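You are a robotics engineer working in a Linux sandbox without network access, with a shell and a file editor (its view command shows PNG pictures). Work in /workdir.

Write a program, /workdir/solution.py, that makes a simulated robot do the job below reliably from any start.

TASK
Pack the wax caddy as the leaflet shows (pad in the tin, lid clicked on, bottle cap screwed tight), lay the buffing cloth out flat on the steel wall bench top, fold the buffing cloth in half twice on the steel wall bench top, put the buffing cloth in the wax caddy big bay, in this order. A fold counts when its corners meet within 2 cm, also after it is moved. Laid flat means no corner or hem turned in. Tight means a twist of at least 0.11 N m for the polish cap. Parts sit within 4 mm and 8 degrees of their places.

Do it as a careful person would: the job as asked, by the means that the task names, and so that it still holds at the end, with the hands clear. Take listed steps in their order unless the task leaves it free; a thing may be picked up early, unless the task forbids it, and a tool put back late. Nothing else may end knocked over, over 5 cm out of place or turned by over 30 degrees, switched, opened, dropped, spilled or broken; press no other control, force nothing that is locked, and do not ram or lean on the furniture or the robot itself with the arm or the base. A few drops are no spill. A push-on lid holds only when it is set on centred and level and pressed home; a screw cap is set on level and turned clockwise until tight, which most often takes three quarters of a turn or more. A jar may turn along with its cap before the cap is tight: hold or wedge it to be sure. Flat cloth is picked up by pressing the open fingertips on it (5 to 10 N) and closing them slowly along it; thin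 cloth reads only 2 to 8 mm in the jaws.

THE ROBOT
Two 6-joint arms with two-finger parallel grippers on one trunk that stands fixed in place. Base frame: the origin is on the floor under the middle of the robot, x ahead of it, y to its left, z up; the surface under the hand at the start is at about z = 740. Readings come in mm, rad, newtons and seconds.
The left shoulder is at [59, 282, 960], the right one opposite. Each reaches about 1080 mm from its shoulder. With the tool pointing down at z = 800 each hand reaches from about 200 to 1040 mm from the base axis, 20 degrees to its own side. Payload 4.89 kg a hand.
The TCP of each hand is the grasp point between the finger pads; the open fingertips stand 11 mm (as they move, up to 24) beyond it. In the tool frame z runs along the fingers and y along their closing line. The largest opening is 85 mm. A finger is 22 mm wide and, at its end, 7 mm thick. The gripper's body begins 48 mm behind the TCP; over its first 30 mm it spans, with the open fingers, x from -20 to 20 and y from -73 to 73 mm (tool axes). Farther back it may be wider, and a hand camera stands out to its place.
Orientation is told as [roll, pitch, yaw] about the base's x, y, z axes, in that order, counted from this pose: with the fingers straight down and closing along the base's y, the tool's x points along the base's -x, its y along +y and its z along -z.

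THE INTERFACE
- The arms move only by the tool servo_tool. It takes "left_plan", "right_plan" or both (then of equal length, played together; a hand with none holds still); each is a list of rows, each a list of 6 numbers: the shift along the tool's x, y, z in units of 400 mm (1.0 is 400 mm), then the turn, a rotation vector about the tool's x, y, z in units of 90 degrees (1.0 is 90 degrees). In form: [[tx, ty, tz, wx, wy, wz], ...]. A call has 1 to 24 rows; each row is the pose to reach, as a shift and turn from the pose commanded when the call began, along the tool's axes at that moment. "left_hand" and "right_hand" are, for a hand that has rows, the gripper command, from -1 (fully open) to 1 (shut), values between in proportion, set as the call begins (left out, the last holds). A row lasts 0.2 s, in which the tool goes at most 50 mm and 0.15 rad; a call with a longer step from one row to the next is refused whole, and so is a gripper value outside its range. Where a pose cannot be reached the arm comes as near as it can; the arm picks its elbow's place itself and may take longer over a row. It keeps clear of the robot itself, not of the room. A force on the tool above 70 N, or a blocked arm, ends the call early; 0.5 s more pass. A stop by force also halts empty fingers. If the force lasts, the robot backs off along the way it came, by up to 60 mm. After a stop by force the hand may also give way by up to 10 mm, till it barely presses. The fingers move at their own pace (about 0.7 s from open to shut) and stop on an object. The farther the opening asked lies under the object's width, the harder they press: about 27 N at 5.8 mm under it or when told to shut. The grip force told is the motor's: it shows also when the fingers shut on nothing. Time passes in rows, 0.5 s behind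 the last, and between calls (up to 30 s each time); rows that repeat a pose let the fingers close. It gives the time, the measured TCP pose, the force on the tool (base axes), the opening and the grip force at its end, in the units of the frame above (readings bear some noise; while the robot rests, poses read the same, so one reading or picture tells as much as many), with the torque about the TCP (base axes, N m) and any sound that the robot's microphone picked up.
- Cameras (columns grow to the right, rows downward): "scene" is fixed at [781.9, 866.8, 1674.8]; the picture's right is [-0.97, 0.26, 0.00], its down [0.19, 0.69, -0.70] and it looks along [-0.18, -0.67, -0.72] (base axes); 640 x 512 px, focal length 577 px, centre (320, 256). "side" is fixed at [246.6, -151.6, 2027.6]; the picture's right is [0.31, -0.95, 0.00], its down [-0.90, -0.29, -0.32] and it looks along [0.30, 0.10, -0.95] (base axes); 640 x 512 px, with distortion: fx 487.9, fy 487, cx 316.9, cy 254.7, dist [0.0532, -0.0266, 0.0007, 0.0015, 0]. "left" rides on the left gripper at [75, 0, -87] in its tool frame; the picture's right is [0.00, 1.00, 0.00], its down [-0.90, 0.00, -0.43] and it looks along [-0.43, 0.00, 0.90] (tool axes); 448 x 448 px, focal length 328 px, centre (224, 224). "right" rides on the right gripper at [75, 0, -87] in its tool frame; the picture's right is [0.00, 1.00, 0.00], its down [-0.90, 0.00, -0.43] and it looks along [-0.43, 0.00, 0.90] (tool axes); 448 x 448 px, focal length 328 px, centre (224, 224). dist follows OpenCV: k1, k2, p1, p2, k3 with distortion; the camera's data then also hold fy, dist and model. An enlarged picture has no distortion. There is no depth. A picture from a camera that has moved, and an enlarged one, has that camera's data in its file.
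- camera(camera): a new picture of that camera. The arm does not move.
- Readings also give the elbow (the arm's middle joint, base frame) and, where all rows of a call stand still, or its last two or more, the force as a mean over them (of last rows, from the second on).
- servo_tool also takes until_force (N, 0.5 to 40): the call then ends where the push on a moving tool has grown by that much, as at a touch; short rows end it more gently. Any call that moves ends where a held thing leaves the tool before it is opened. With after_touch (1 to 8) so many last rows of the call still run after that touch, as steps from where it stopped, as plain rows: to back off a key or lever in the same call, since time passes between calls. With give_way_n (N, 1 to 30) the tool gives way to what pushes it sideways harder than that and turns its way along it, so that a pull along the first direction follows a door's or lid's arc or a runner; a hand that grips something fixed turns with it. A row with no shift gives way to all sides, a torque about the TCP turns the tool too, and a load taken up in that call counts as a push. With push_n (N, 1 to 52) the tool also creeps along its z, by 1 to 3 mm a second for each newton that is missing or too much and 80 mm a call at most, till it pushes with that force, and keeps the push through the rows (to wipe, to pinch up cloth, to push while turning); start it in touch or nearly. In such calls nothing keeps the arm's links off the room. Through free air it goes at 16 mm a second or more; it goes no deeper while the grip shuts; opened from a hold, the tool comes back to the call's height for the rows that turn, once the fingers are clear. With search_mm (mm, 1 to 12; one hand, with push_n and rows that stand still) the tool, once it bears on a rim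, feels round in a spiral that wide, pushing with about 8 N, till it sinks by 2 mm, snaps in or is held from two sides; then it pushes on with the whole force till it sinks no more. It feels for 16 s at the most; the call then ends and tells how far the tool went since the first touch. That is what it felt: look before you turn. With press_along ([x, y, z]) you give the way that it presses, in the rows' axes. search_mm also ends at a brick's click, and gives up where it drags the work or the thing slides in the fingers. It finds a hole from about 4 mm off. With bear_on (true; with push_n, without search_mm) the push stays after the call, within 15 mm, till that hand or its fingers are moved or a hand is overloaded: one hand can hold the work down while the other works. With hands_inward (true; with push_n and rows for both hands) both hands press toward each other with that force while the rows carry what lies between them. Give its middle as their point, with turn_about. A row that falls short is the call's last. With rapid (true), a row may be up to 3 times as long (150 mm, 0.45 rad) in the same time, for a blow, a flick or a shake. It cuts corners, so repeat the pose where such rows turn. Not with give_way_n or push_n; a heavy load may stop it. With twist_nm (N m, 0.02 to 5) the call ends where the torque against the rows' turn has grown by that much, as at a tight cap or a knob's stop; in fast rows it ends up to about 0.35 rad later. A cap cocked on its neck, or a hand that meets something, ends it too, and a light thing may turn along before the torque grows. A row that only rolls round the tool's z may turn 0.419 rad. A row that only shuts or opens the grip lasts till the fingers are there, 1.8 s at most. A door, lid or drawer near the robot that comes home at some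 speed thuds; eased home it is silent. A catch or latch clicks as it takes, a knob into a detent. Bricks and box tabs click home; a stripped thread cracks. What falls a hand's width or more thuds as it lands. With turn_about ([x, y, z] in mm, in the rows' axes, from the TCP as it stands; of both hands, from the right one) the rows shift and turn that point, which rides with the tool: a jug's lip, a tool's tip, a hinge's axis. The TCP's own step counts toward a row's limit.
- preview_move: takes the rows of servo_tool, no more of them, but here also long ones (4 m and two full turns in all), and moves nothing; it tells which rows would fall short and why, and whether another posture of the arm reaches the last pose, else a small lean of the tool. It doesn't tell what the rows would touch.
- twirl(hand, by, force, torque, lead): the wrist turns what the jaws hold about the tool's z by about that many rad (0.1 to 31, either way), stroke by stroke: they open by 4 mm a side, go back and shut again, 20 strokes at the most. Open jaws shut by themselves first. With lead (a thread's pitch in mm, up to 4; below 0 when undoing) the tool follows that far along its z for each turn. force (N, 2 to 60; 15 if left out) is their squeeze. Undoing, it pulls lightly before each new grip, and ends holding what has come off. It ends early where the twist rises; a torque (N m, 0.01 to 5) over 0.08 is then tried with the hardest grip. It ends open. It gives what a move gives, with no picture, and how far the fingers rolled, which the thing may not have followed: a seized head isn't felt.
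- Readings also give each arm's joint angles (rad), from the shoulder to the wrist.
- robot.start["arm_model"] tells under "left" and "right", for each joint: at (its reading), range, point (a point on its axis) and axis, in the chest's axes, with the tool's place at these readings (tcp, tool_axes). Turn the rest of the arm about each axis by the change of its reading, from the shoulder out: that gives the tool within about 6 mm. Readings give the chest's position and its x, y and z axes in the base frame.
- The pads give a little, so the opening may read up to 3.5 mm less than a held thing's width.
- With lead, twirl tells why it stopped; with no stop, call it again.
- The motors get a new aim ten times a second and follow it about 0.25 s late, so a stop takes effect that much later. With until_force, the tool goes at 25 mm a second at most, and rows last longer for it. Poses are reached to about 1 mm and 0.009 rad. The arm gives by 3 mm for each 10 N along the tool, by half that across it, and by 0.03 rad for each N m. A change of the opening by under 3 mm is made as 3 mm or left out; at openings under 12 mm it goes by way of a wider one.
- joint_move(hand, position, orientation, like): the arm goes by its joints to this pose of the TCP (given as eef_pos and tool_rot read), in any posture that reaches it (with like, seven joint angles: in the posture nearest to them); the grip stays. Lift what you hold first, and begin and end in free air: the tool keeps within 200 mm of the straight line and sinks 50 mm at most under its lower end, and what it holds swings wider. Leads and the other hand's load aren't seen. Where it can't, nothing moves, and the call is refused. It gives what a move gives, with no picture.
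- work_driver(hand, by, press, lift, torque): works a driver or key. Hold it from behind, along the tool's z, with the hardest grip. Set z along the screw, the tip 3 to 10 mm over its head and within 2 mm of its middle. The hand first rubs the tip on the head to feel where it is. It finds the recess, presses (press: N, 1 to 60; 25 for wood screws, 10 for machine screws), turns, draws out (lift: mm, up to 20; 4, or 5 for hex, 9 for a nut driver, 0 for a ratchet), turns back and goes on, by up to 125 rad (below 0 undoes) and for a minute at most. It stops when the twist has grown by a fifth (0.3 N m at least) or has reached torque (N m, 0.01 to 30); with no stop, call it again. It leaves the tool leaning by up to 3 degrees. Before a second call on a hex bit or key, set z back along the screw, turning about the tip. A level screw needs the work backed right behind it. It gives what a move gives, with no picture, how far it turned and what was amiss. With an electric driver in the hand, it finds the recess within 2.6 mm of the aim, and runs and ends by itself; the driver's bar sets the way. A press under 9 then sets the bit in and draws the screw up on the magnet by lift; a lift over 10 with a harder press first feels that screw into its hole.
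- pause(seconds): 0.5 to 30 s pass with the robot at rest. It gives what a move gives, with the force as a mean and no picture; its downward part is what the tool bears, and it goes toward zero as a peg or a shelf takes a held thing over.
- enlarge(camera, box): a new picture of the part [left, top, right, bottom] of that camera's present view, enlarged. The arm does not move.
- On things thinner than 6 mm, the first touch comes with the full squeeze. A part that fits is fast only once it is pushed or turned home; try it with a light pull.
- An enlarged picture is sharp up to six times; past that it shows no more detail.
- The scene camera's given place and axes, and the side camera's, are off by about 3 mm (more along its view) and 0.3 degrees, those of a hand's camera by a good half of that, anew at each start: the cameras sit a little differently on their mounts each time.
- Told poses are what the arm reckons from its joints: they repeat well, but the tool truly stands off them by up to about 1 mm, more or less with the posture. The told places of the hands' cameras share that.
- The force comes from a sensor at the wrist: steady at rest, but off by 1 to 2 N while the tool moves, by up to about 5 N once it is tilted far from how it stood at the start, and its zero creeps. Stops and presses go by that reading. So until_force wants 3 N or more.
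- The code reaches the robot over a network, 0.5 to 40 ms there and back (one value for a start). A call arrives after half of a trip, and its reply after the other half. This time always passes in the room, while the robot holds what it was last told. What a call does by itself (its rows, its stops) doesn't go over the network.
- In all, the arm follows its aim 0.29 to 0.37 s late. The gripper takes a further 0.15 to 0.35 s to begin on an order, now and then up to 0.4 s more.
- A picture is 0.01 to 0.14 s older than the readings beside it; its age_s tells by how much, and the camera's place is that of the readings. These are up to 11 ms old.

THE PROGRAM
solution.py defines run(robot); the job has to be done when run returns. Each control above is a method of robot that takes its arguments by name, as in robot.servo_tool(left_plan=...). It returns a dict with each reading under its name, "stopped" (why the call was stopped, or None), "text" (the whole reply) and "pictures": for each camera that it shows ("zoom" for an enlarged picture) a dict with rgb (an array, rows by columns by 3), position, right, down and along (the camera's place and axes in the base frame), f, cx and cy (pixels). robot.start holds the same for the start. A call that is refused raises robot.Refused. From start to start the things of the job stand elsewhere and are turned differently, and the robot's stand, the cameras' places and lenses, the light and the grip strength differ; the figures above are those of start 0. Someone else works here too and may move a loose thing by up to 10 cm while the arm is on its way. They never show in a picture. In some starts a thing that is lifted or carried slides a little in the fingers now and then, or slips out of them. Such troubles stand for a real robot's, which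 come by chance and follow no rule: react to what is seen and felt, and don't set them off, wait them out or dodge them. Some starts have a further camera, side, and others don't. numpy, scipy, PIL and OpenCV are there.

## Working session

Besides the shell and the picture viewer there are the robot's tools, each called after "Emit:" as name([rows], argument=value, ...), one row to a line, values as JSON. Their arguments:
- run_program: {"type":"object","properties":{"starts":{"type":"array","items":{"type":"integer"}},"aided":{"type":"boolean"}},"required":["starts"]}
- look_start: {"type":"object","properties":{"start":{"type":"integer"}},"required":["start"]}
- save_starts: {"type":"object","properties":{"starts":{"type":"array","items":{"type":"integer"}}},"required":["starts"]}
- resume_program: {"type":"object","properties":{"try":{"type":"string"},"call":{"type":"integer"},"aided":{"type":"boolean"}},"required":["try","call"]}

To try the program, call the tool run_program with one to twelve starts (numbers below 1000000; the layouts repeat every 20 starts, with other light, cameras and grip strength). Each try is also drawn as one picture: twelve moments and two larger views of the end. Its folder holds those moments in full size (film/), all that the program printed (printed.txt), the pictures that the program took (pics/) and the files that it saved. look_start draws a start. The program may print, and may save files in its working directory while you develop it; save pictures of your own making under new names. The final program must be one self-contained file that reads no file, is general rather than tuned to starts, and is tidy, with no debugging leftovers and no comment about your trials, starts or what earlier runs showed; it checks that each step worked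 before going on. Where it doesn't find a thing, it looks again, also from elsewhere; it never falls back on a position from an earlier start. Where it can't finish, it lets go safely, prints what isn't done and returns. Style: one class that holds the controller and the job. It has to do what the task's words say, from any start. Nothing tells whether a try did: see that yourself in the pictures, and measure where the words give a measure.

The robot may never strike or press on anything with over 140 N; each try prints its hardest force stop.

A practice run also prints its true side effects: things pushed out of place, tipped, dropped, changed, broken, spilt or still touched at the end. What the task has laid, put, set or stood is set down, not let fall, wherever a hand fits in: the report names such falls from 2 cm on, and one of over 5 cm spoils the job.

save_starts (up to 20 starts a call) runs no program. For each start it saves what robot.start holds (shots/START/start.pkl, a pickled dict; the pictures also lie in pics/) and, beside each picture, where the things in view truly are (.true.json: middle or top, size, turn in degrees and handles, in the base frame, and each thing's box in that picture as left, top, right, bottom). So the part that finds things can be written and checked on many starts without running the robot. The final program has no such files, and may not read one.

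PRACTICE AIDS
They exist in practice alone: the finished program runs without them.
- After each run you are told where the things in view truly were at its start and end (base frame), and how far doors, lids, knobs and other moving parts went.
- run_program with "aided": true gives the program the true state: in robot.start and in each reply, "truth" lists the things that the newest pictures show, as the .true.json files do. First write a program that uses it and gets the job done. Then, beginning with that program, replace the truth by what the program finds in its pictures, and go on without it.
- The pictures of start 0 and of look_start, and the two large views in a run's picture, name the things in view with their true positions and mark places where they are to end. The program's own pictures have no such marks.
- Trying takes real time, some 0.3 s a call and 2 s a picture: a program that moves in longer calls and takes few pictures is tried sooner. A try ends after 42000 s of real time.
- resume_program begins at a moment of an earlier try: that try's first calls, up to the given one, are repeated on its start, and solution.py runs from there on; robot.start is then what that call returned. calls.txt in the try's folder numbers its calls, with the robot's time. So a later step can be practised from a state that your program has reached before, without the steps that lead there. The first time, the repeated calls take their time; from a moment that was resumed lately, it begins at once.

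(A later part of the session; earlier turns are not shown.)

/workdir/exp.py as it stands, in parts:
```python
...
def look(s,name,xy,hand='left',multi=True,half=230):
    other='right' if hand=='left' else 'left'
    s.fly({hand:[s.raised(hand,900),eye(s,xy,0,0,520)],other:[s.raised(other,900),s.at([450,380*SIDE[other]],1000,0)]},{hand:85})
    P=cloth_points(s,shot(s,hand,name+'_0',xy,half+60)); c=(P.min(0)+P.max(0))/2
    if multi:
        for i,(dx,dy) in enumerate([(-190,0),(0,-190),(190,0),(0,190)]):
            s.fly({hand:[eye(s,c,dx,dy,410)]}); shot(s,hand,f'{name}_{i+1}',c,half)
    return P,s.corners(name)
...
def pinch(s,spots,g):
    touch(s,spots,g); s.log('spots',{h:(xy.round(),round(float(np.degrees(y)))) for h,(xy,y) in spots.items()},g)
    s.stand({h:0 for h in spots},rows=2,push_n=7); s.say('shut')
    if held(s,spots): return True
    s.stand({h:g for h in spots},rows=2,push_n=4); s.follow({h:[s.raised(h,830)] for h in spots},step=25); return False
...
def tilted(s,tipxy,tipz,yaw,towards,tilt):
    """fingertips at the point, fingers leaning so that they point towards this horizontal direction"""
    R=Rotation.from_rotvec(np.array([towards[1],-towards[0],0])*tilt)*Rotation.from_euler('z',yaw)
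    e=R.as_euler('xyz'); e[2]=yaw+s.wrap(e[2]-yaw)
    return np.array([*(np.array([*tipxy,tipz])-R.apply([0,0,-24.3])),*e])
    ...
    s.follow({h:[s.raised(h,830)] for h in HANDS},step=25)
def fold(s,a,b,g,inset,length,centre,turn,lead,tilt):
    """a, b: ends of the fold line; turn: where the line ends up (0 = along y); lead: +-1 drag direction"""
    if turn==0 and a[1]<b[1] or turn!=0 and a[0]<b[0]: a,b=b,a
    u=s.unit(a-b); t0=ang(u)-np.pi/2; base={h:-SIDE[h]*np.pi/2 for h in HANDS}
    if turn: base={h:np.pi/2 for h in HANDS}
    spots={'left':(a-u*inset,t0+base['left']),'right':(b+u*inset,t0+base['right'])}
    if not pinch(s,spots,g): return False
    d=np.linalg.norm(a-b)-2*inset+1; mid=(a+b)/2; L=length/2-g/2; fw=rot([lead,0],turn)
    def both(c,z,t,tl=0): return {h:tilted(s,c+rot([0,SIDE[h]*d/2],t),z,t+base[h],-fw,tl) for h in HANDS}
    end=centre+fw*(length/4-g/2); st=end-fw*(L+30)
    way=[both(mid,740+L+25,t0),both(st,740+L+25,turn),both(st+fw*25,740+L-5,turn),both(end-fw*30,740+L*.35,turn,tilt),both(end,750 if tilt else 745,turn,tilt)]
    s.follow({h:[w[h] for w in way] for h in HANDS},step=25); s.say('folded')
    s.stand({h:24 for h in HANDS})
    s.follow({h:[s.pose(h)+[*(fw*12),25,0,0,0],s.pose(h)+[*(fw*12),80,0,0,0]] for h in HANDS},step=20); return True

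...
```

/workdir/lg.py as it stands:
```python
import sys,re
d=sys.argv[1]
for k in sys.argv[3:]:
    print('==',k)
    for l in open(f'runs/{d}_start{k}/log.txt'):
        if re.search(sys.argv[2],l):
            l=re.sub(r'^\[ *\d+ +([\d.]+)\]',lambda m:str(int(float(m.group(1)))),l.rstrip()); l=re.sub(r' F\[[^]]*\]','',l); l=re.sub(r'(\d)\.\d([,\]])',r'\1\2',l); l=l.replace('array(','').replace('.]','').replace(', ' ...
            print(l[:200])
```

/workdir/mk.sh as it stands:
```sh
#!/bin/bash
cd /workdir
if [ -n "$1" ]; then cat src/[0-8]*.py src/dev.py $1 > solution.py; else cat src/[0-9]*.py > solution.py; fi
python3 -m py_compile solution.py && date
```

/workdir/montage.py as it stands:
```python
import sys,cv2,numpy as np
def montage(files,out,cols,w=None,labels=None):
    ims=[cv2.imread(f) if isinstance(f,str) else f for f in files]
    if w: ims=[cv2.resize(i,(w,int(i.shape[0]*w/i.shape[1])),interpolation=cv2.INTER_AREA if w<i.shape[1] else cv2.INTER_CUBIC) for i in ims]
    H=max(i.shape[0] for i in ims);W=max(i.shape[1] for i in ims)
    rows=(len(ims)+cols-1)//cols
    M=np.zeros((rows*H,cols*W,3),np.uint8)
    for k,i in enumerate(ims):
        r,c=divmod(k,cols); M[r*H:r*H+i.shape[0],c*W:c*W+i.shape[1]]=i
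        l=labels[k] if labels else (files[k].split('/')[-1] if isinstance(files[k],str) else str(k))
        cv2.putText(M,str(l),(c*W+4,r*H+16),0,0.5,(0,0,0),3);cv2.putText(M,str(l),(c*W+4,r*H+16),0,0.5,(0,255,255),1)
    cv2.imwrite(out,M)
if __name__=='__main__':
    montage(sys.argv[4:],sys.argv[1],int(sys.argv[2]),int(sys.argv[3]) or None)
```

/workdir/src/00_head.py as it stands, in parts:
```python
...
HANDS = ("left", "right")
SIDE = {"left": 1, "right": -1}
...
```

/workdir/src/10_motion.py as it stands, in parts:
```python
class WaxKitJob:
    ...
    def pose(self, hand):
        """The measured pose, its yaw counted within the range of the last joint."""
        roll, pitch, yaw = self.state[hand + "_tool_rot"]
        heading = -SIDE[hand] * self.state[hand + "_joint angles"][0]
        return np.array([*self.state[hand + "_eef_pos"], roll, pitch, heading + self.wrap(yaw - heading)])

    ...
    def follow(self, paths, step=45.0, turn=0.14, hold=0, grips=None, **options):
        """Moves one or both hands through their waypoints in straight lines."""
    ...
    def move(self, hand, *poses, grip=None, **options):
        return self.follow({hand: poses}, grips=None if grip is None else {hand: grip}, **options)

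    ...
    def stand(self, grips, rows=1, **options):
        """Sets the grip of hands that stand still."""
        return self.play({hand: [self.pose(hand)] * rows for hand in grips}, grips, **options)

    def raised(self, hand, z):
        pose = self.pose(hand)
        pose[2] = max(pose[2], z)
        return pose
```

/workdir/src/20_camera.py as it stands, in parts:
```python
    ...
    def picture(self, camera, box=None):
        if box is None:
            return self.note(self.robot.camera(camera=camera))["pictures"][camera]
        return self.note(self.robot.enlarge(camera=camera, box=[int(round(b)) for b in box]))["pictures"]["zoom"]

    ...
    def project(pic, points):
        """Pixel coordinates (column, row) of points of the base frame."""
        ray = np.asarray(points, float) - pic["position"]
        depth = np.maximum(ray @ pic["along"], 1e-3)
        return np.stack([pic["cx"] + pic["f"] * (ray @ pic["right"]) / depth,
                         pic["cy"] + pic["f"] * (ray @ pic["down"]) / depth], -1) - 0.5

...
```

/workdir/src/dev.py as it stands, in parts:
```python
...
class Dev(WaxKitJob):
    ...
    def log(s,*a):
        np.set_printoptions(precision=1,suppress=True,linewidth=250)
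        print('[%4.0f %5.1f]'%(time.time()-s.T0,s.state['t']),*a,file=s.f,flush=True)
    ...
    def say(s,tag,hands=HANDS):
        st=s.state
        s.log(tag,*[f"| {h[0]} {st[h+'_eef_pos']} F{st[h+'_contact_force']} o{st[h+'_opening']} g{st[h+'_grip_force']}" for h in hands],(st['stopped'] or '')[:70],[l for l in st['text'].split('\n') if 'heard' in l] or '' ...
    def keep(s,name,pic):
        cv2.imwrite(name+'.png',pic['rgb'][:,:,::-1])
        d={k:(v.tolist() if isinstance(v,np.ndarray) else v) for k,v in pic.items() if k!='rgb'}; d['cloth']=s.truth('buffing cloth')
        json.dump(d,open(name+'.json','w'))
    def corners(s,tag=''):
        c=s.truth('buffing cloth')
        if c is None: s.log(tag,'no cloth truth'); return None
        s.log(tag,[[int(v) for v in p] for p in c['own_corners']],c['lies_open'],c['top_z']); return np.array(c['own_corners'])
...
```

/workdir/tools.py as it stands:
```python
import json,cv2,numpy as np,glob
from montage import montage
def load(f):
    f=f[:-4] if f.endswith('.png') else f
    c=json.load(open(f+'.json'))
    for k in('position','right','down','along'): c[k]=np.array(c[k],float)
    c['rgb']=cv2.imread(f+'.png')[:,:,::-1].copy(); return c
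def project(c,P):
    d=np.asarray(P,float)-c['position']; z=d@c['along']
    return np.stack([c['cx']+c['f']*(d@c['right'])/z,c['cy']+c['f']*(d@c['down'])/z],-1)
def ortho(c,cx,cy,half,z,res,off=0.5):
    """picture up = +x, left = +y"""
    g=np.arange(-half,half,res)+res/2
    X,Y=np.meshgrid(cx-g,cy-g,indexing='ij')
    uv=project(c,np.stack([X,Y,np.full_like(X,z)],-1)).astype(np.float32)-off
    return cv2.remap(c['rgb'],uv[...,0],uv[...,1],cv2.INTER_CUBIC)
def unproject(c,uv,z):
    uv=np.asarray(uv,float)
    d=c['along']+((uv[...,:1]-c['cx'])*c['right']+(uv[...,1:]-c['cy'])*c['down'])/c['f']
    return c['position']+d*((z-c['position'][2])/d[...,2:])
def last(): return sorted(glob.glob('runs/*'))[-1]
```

```bash
cd /workdir; cat $(ls -d runs/* | tail -1)/log.txt | cut -c1-220
```

```text
[   2 174.4] [[330.0, 53.0, 742.0], [627.0, 52.0, 745.0], [632.0, 48.0, 742.0], [335.0, 48.0, 741.0]]
[ 135 189.5] 40 7 12 p | z0 742.0 F 7 t 5.9 o 3.2 g 15 before [297. 297.] gather top,bot [43.9 44. ] after [293. 291.] y [57. 54. 54. 53.]
[ 277 203.5] 40 3 12 p | z0 742.3 F 3 t 5.9 o 3.2 g 7 before [293. 291.] gather top,bot [38.8 37.9] after [289.1 287. ] y [63. 56. 56. 59.]
[ 387 214.9] 40 15 12 p | z0 741.7 F 16 t 2.9 o 4.5 g 43 before [284.2 283.1] gather top,bot [38.8 37.9] after [288.2 288.1] y [66. 55. 55. 61.]
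[ 560 233.0] 40 30 12 p | z0 741.2 F 30 t 5.9 o 6.7 g 9 before [288.2 287.1] gather top,bot [40.8 38.9] after [270.4 270.1] y [75. 61. 62. 70.]
[ 642 244.4] 60 7 12 p | z0 741.9 F 7 t 3.1 o 3.5 g 42 before [270.4 270.1] gather top,bot [70.1 68.1] after [260.2 259. ] y [80. 69. 70. 75.]
[ 788 259.4] 80 7 12 p | z0 741.2 F 7 t 5.9 o 4.8 g 6 before [258.2 257. ] gather top,bot [92. 90.] after [229.1 228. ] y [87. 80. 82. 82.]
[ 898 274.1] 40 7 12 fast | z0 741.3 F 5 t 6.5 o 2.9 g 5 before [229.1 228. ] gather top,bot [41. 40.] after [235. 234.] y [86. 83. 85. 81.]
[1039 292.0] 40 7 12 step | z0 741.5 F 8 t 9.8 o 3.2 g 18 before [235. 234.] gather top,bot [46. 44.] after [234.  234.1] y [85. 83. 85. 80.]
[1130 301.8] 40 7 28 p | z0 741.7 F 8 t 1.7 o 3.8 g 43 before [234.  234.1] gather top,bot [55. 51.] after [229.  231.1] y [86. 86. 88. 82.]
[1238 314.2] 60 15 20 p | z0 741.4 F 16 t 4.1 o 2.9 g 43 before [229.  231.1] gather top,bot [71.  70.8] after [233.1 233.3] y [84. 90. 92. 80.]
[1288 324.5] 40 7 4 p | z0 739.2 F 8 t 2.1 o 0.0 g 35 before [233.1 233.3] gather top,bot [0. 0.] after [233.1 233.3] y [84. 90. 92. 80.]
[1378 338.7] 60 3 20 p | z0 742.3 F 3 t 5.9 o 3.5 g 11 before [233.1 234.4] gather top,bot [74.  72.8] after [206.2 208.5] y [ 91.  99. 101.  86.]
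[1384 340.8] e [[376, 91, 743], [582, 99, 745], [586, 101, 742], [378, 86, 741]] 0.45 788.0
```

```bash
cd /workdir
python3 - <<'E'
s=open('exps/v2.py').read()
head=s[:s.index('def fold(s,')]
open('exps/head2.py','w').write(head)
open('exp.py','w').write(head+'''
def snap(s,name,p,r=70):
    cam=s.robot.start['pictures'].get('scene') if 'pictures' in s.robot.start else None
    if not hasattr(s,'scene'): s.scene=s.picture('scene')
    c=s.project(s.scene,p); s.keep(name,s.picture('scene',[c[0]-r,c[1]-r*.8,c[0]+r,c[1]+r*.8])); s.picture('scene'); s.corners(name); s.say(name)
def run(robot):
    s=Dev(robot); s.picture('left'); C=s.corners('f1'); c=C[:,:2].mean(0); g,inset=64,12
    a,b=c,c-[0,150]
    spots={'left':(a-[0,inset],-np.pi/2),'right':(b+[0,inset],np.pi/2)}; mid=(a+b)/2; d=150-2*inset+1
    pinch(s,spots,g); snap(s,'p0',[*mid,780])
    L=150-g/2; fw=np.array([-1.,0]); tilt=.4
    def both(c,z,tl=0): return {h:tilted(s,c+[0,SIDE[h]*d/2],z,-SIDE[h]*np.pi/2,-fw,tl) for h in HANDS}
    end=mid+fw*(75-g/2); st=end-fw*(L+30)
    way=[both(mid,790),both(mid,740+L+25),both(st,740+L+25),both(st+fw*25,740+L-5),both(end-fw*30,740+L*.35,tilt),both(end,750,tilt)]
    for i,w in enumerate(way):
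        s.follow({h:[w[h]] for h in HANDS},step=25); snap(s,f'p{i+1}',[*mid,800])
    s.stand({h:24 for h in HANDS}); snap(s,'p7',[*mid,780])
    s.follow({h:[s.pose(h)+[*(fw*12),25,0,0,0],s.pose(h)+[*(fw*12),80,0,0,0]] for h in HANDS},step=20)
    look(s,'f2',mid,'right',half=140,multi=False)
''')
E
./mk.sh exp.py; python3 mock.py 0 2>&1 | tail -1
```

```text
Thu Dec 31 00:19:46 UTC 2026
ValueError: attempt to get argmax of an empty sequence
```

Emit:
resume_program(try="014_start9", call=112, aided=true)

```text
start 9: the program ran to its end; ended at 200 s after 32 calls; force stops 0; side effects: wx pad on the floor; wx lid on the floor; picture: runs/016_start9/film.png
truly, at the start (base frame, mm): paste wax tin middle [349.0, 9.0, 759.0], turned -133.0 degrees; polish bottle middle [599.0, 415.0, 784.0], turned -73.0 degrees; detail brush middle [533.0, 104.0, 778.0], turned 96.0 degrees; applicator pad middle [615.0, 2.0, 748.0], turned 41.0 degrees; wax tin lid middle [465.0, -93.0, 752.0], turned 160.0 degrees; polish cap middle [410.0, 306.0, 748.0], turned 168.0 degrees; buffing cloth middle [750.0, 256.0, 756.0], its own corners [[792.0, 294.0, 741.0], [835.0, 230.0, 764.0], [659.0, 217.0, 742.0], [714.0, 344.0, 741.0]], 30% lying open; steel wall bench top top [630.0, -95.0, 740.0], turned -90.0 degrees; wax caddy big bay top [641.0, -430.0, 744.0], turned -90.0 degrees; wax caddy middle [680.0, -430.0, 755.0], turned -90.0 degrees; leaflet middle [883.0, -51.0, 873.0], turned -100.0 degrees
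truly, at the end (base frame, mm): paste wax tin middle [339.0, -217.0, 767.0], turned -179.0 degrees; polish bottle middle [419.0, 671.0, 759.0], turned 2.0 degrees; detail brush middle [507.0, 520.0, 753.0], turned 76.0 degrees; applicator pad middle [327.0, -774.0, 8.0], turned 29.0 degrees; wax tin lid middle [311.0, -839.0, 12.0], turned 164.0 degrees; polish cap middle [591.0, 729.0, 749.0], turned -84.0 degrees; buffing cloth middle [483.0, -18.0, 744.0], its own corners [[536.0, 59.0, 741.0], [556.0, 53.0, 746.0], [572.0, 41.0, 742.0], [549.0, 49.0, 742.0]], 28% lying open; steel wall bench top top [630.0, -95.0, 740.0], turned -90.0 degrees; wax caddy big bay top [641.0, -430.0, 744.0], turned -90.0 degrees; wing nut middle [560.0, 720.0, 750.0], turned -90.0 degrees
```

```bash
cd /workdir; d=$(ls -d runs/* | tail -1); python3 lg.py ${d:5:3} . 9; python3 montage.py m1.png 3 600 $d/p[0-7].png $d/f2_0.png
```

```text
== 9
174 f1 [[330,53,742],[627,52,745],[632,48,742],[335,48,741]] 0.51 754.0
179 spots {'left': ([481., 38),-90),'right': ([481.,-88),90)} 64
185 shut | l [481,37,766] o3.8 g14.4 | r [481,-88,765] o3.2 g42.9
185 p0 [[361,52,742],[601,47,745],[609,44,742],[366,49,741]] 0.41 771.0
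185 p0 | l [481,37,766] o3.8 g14.4 | r [481,-88,765] o3.2 g42.9
186 p1 [[377,53,742],[579,50,745],[588,46,742],[381,50,741]] 0.35 817.0
186 p1 | l [480,39,811] o3.8 g14.2 | r [480,-87,811] o3.2 g42.8
187 p2 [[474,54,766],[506,48,767],[497,37,749],[477,48,767]] 0.06 912.0
187 p2 | l [481,38,906] o3.8 g14.5 | r [480,-88,907] o3.2 g42.8
189 p3 [[583,55,767],[615,50,769],[616,36,753],[586,49,767]] 0.07 913.0
189 p3 | l [586,38,908] o3.8 g14.2 | r [586,-88,907] o3.2 g43.2
191 p4 [[549,54,741],[588,48,743],[601,34,741],[548,46,741]] 0.1 882.0
191 p4 | l [561,38,877] o3.8 g14.5 | r [560,-88,877] o3.2 g42.5
193 p5 [[540,56,741],[577,50,744],[591,38,742],[555,46,741]] 0.22 808.0
193 p5 | l [458,39,803] o3.8 g14.2 | r [459,-88,803] o3.2 g42.9
194 p6 [[536,57,741],[556,51,746],[571,39,742],[548,48,742]] 0.25 779.0
194 p6 | l [428,39,774] o3.8 g14.0 | r [428,-88,773] o3.2 g42.5
196 p7 [[536,59,741],[556,53,746],[572,41,742],[549,49,742]] 0.26 780.0
196 p7 | l [427,38,775] o24.0 g0.2 | r [428,-88,772] o24.3 g0.0
200 f2 [[536,59,741],[556,53,746],[572,41,742],[549,49,742]] 0.28 767.0
```

View /workdir/m1.png

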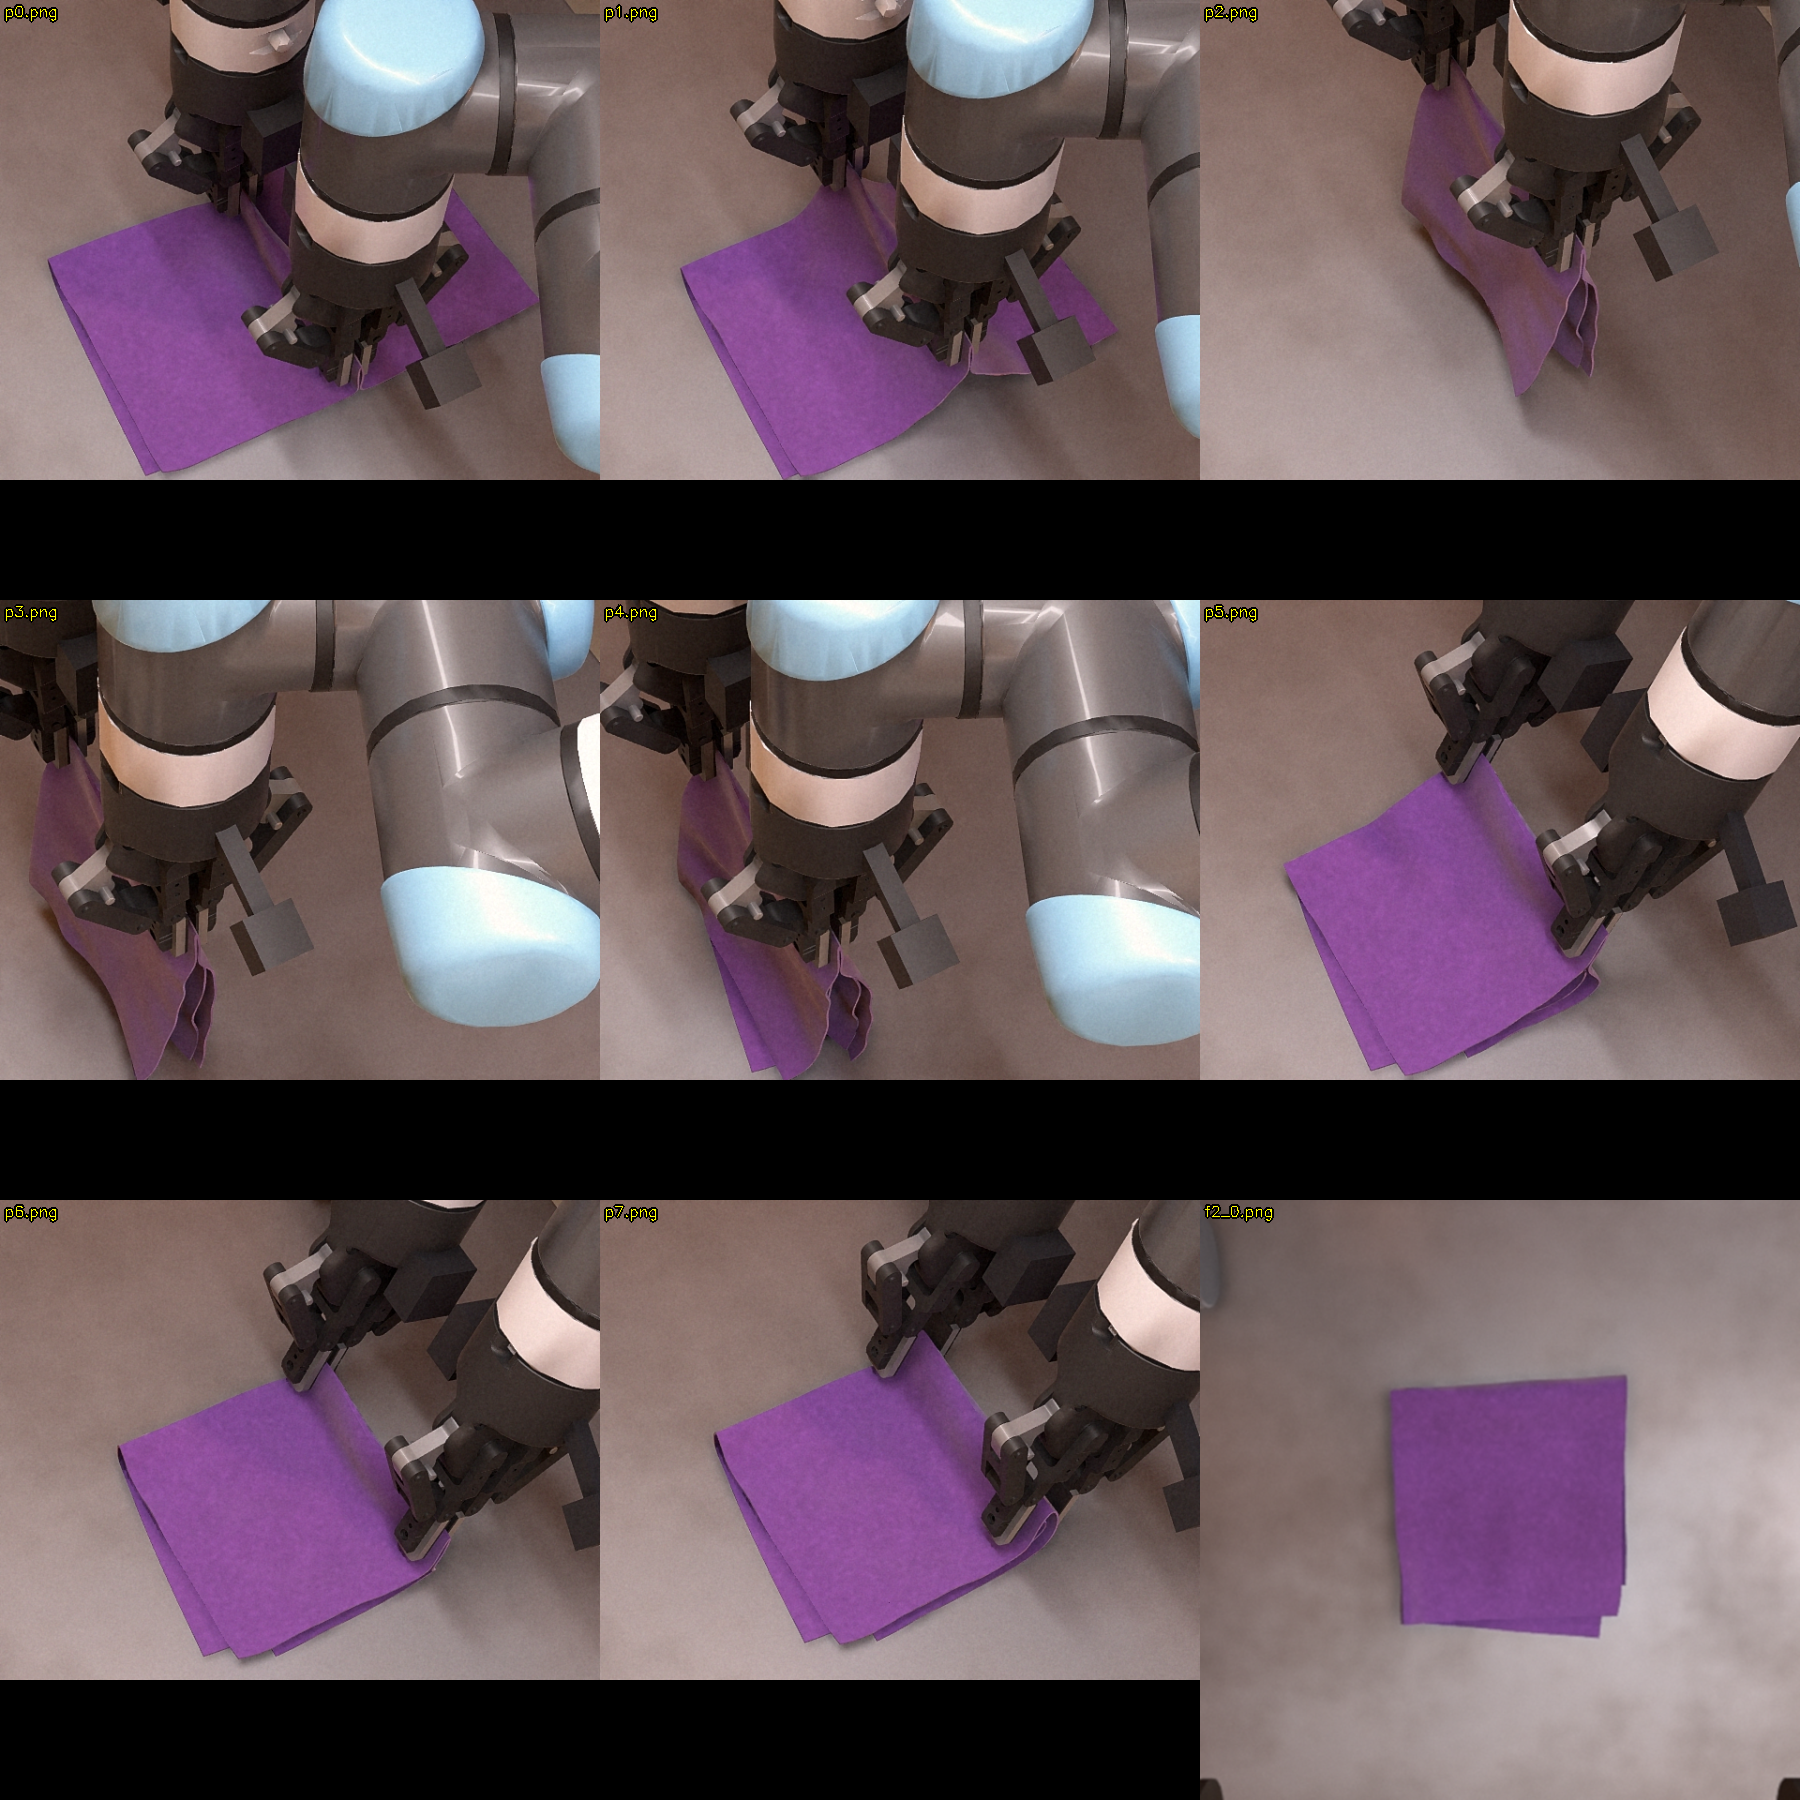

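```bash
cd /workdir
cat exps/head2.py > exp.py; cat >> exp.py <<'E'
def spreadof(C): return round(float(max(np.linalg.norm(a-b) for a in C for b in C)))
def run(robot):
    s=Dev(robot); s.picture('left'); C=s.corners('f1'); c=C[:,:2].mean(0); g=54
    a,b=c,c-[0,150]
    spots={'left':(a-[0,16],-np.pi/2),'right':(b+[0,8],np.pi/2)}; mid=(spots['left'][0]+spots['right'][0])/2; d=127
    pinch(s,spots,g); s.picture('scene'); s.corners('pinched')
    L=150-g/2; fw=np.array([-1.,0]); tilt=.4
    def both(c,z,tl=0): return {h:tilted(s,c+[0,SIDE[h]*d/2],z,-SIDE[h]*np.pi/2,-fw,tl) for h in HANDS}
    end=mid+fw*(95-g/2); st=end-fw*(L+110)
    way=[both(mid,740+L+25),both(st,740+L+25),both(st+fw*25,740+L-5),both(st+fw*130,740+L*.4,tilt),both(end-fw*25,765,tilt),both(end,750,tilt)]
    s.follow({h:[w[h] for w in way] for h in HANDS},step=25); s.say('folded')
    s.stand({h:24 for h in HANDS})
    s.follow({h:[s.pose(h)+[*(fw*12),25,0,0,0],s.pose(h)+[*(fw*12),80,0,0,0]] for h in HANDS},step=20)
    P,C=look(s,'f2',mid,'right',half=140,multi=False); s.log('spread',spreadof(C))
    y=(P[:,1].min()+P[:,1].max())/2; x=P[abs(P[:,1]-y)<15,0].min(); g,B=50,14
    if not pinch(s,{'right':(np.array([x+B,y]),-np.pi/2)},g): return
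    s.picture('scene'); s.corners('pinched')
    bay=np.array([641,-430]); end=bay+[0,-50]; fw=np.array([0,-1.]); L=115
    T=lambda q,z,tl=0:tilted(s,q,z,0,-fw,tl)
    s.move('right',s.raised('right',920),T(end-fw*230,896),step=25); s.picture('scene'); s.corners('hang')
    s.move('right',T(end-fw*180,870),T(end-fw*60,805,.3),T(end-fw*15,775,.3),T(end,757,.3),step=25); s.say('in bay'); s.picture('scene'); s.corners('in')
    s.stand({'right':26}); s.move('right',s.pose('right')+[*(fw*10),25,0,0,0],s.pose('right')+[*(fw*10),90,0,0,0],step=20)
    P,C=look(s,'f3',bay,'right',half=150,multi=False); s.log('spread',spreadof(C))
E
./mk.sh exp.py
```

```text
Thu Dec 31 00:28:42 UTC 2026
```

Emit:
resume_program(try="014_start9", call=112, aided=true)

```text
start 9: the program ran to its end; ended at 217 s after 25 calls; force stops 0; side effects: wx pad on the floor; wx lid on the floor; picture: runs/017_start9/film.png
truly, at the start (base frame, mm): paste wax tin middle [349.0, 9.0, 759.0], turned -133.0 degrees; polish bottle middle [599.0, 415.0, 784.0], turned -73.0 degrees; detail brush middle [533.0, 104.0, 778.0], turned 96.0 degrees; applicator pad middle [615.0, 2.0, 748.0], turned 41.0 degrees; wax tin lid middle [465.0, -93.0, 752.0], turned 160.0 degrees; polish cap middle [410.0, 306.0, 748.0], turned 168.0 degrees; buffing cloth middle [750.0, 256.0, 756.0], its own corners [[792.0, 294.0, 741.0], [835.0, 230.0, 764.0], [659.0, 217.0, 742.0], [714.0, 344.0, 741.0]], 30% lying open; steel wall bench top top [630.0, -95.0, 740.0], turned -90.0 degrees; wax caddy big bay top [641.0, -430.0, 744.0], turned -90.0 degrees; wax caddy middle [680.0, -430.0, 755.0], turned -90.0 degrees; leaflet middle [883.0, -51.0, 873.0], turned -100.0 degrees
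truly, at the end (base frame, mm): paste wax tin middle [339.0, -217.0, 767.0], turned -179.0 degrees; polish bottle middle [419.0, 671.0, 759.0], turned 2.0 degrees; detail brush middle [507.0, 520.0, 753.0], turned 76.0 degrees; applicator pad middle [327.0, -774.0, 8.0], turned 29.0 degrees; wax tin lid middle [311.0, -839.0, 12.0], turned 164.0 degrees; polish cap middle [591.0, 729.0, 749.0], turned -84.0 degrees; buffing cloth middle [638.0, -423.0, 748.0], its own corners [[569.0, -349.0, 745.0], [569.0, -360.0, 753.0], [576.0, -343.0, 752.0], [574.0, -347.0, 750.0]], 27% lying open; steel wall bench top top [630.0, -95.0, 740.0], turned -90.0 degrees; wax caddy big bay top [641.0, -430.0, 744.0], turned -90.0 degrees; wax caddy middle [680.0, -430.0, 755.0], turned -90.0 degrees; wing nut middle [560.0, 720.0, 750.0], turned -90.0 degrees
```

```bash
cd /workdir; d=$(ls -d runs/* | tail -1); python3 lg.py ${d:5:3} . 9; python3 - <<E
from tools import *
L=[load('$d/f2_0')['rgb'][:,:,::-1],load('$d/f3_0')['rgb'][:,:,::-1]]
c0=load('runs/014_start0/b_0'); cx,cy=c0['cloth']['centre'][:2]
for i in range(5):
    c=load(f'runs/014_start0/b_{i}'); L.append(ortho(c,cx,cy,200,741,400/448)[:,:,::-1])
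montage([np.ascontiguousarray(l) for l in L],'m1.png',4,448)
E
```

```text
== 9
174 f1 [[330,53,742],[627,52,745],[632,48,742],[335,48,741]] 0.51 754.0
179 spots {'left': ([481., 34),-90),'right': ([481.,-92),90)} 54
185 shut | l [481,33,766] o4.5 g13.2 | r [480,-91,765] o2.9 g7.4
185 pinched [[357,52,742],[600,50,745],[610,47,742],[360,49,741]] 0.42 766.0
191 folded | l [403,34,772] o3.8 g13.8 | r [403,-92,773] o2.9 g6.8
196 f2 [[535,43,741],[535,51,748],[550,41,747],[546,35,744]] 0.27 763.0
196 spread 20
201 spots {'right': ([401.,-24),-90)} 50
203 shut | l [450,379,999] o24.3 g0.0 | r [401,-23,766] o3.2 g42.7
203 pinched [[519,49,741],[515,56,748],[534,48,747],[530,42,743]] 0.26 766.0
208 hang [[579,-265,752],[577,-237,771],[579,-232,755],[584,-254,755]] 0.09 911.0
211 in bay | l [450,379,999] o24.0 g0.1 | r [640,-486,781] o3.2 g42.3
211 in [[569,-349,745],[568,-361,752],[576,-343,752],[573,-347,750]] 0.25 779.0
216 f3 [[569,-349,745],[569,-360,753],[576,-343,752],[574,-347,750]] 0.27 766.0
216 spread 18
```

View /workdir/m1.png

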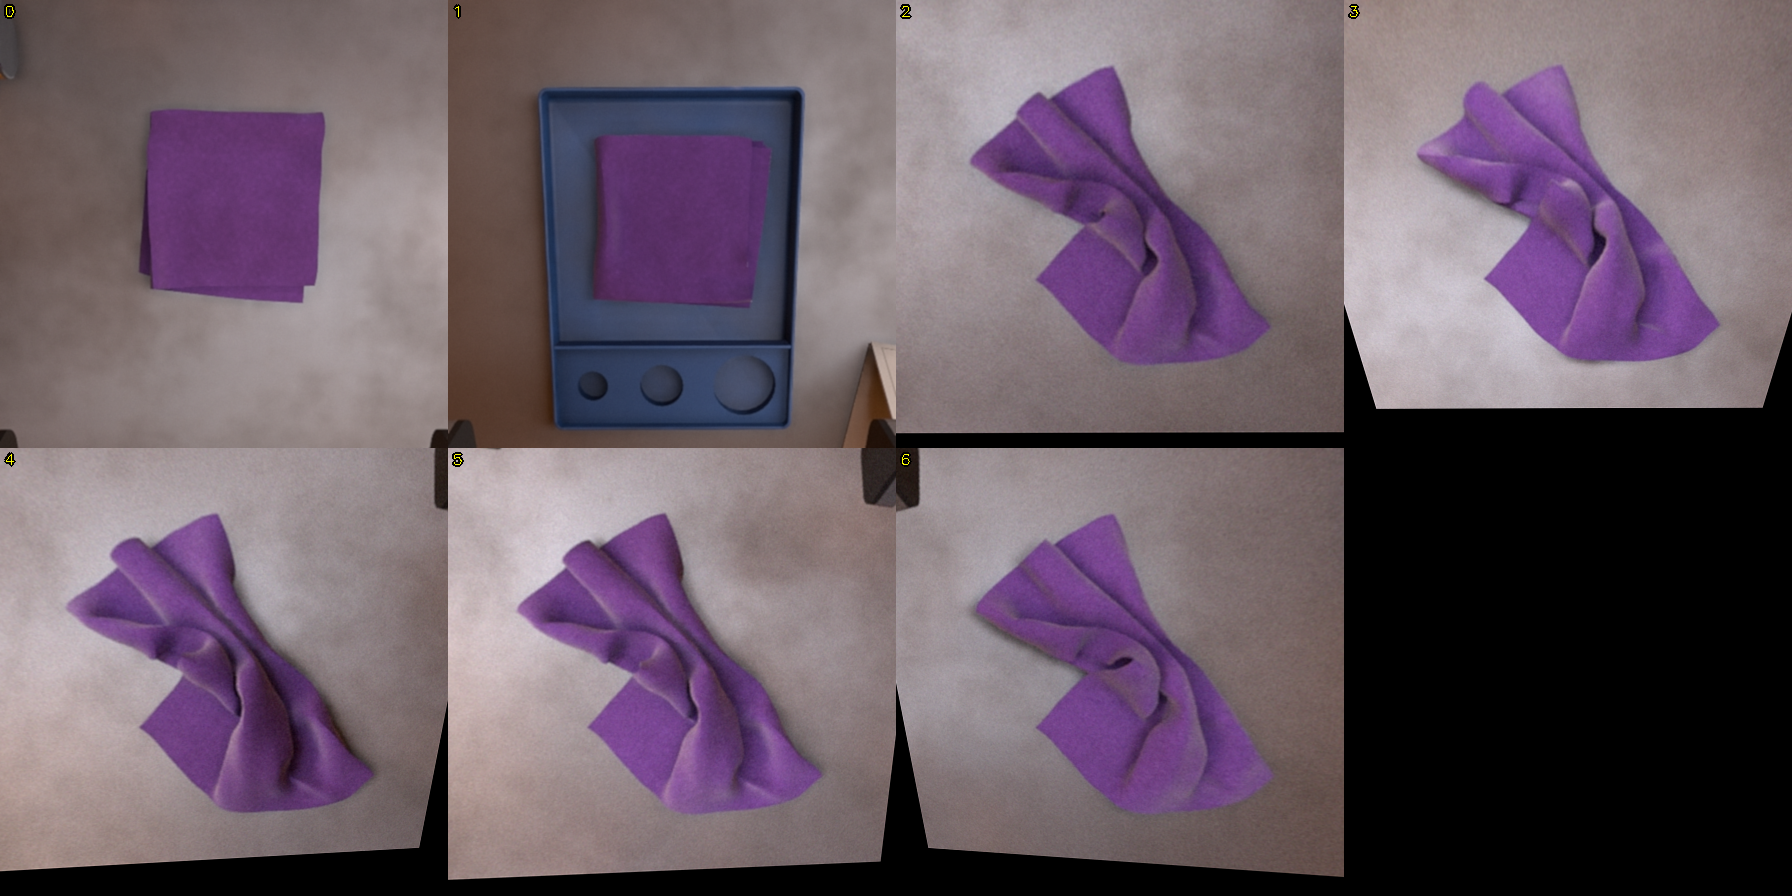

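```bash
cd /workdir; cp exp.py exps/fold2_carry.py
cat > cv1.py <<'E'
from tools import *
import os,pickle
def purple(rgb):
    im=cv2.GaussianBlur(rgb.astype(np.float32),(0,0),.8)
    return (np.minimum(im[...,0],im[...,2])-im[...,1])/(im.mean(2)+10)
def plan(c,centre,half,z=741.):
    g=np.arange(-half,half,1.)
    X,Y=np.meshgrid(centre[0]+g,centre[1]+g)
    uv=(project(c,np.stack([X,Y,np.full_like(X,z)],-1))-.5).astype(np.float32)
    return cv2.remap(purple(c['rgb']),uv[...,0],uv[...,1],cv2.INTER_LINEAR,borderValue=np.nan)
def blob(m):
    cs,_=cv2.findContours(m.astype(np.uint8),cv2.RETR_EXTERNAL,cv2.CHAIN_APPROX_NONE); c=max(cs,key=cv2.contourArea)
    return cv2.drawContours(np.zeros(m.shape,np.uint8),[c],0,1,-1),c[:,0].astype(float)
def resample(c):
    from scipy.ndimage import gaussian_filter1d as G
    c=G(c,1.2,axis=0,mode='wrap'); c=np.vstack([c,c[:1]]); s=np.r_[0,np.cumsum(np.linalg.norm(np.diff(c,axis=0),axis=1))]; t=np.arange(0,s[-1],1.)
    return np.c_[np.interp(t,s,c[:,0]),np.interp(t,s,c[:,1])]
def analyse(views,centre,half=280):
    from scipy.ndimage import map_coordinates as MC
    Q=np.array([plan(v,centre,half) for v in views]); med=np.nanmedian(Q,0); m,c=blob(np.nan_to_num(med)>.17)
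    c=resample(c)
    if cv2.contourArea(c.astype(np.float32),True)<0: c=c[::-1]
    t=np.roll(c,-3,0)-np.roll(c,3,0); t/=np.linalg.norm(t,axis=1)[:,None]; n=np.c_[t[:,1],-t[:,0]]
    D=[];T=[]
    for q,v in zip(Q,views):
        mi,_=blob(np.where(np.isnan(q),m>0,q>.17))
        sd=cv2.distanceTransform(mi,cv2.DIST_L2,5)-cv2.distanceTransform(1-mi,cv2.DIST_L2,5)
        D.append(MC(cv2.GaussianBlur(sd,(0,0),1),c.T[::-1],order=1)); T.append(((c+centre-half-v['position'][:2])*n).sum(1)/(v['position'][2]-741))
    D=np.array(D);T=np.array(T); T0=T-T.mean(0); h=(D*T0).sum(0)/(T0**2).sum(0)
    return c+centre-half,h,m,Q
def sets():
    for f in sorted(glob.glob('runs/*/*_4.png')):
        b=f[:-6]; V=[load(f'{b}_{i}') for i in range(5)]; T=[v['cloth'] for v in V if v.get('cloth')]
        if T: yield b,V,T[0]
if __name__=='__main__':
    import warnings; warnings.simplefilter('ignore')
    L=[];lab=[]
    for b,V,T in sets():
        if b.split('/')[-1][0] not in 'bc' or T['lies_open']>.95: continue
        centre=np.array(T['centre'][:2]); c,h,m,Q=analyse(V,centre)
        im=np.ascontiguousarray(ortho(V[0],centre[0],centre[1],210,741,1)[:,:,::-1]); px=lambda p:(int(210-(p[1]-centre[1])),int(210-(p[0]-centre[0])))
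        for p,hh in zip(c,h): cv2.circle(im,px(p),2,(0,255,0) if hh<2.5 else (0,255,255) if hh<5 else (0,128,255) if hh<10 else (0,0,255),-1)
        for p in T['own_corners']: cv2.circle(im,px(p),7,(255,255,0),2)
        L.append(im); lab.append(b[9:])
    montage(L[:24],'m1.png',6,320,lab); print(len(L))
E
python3 cv1.py
```

```text
24
```

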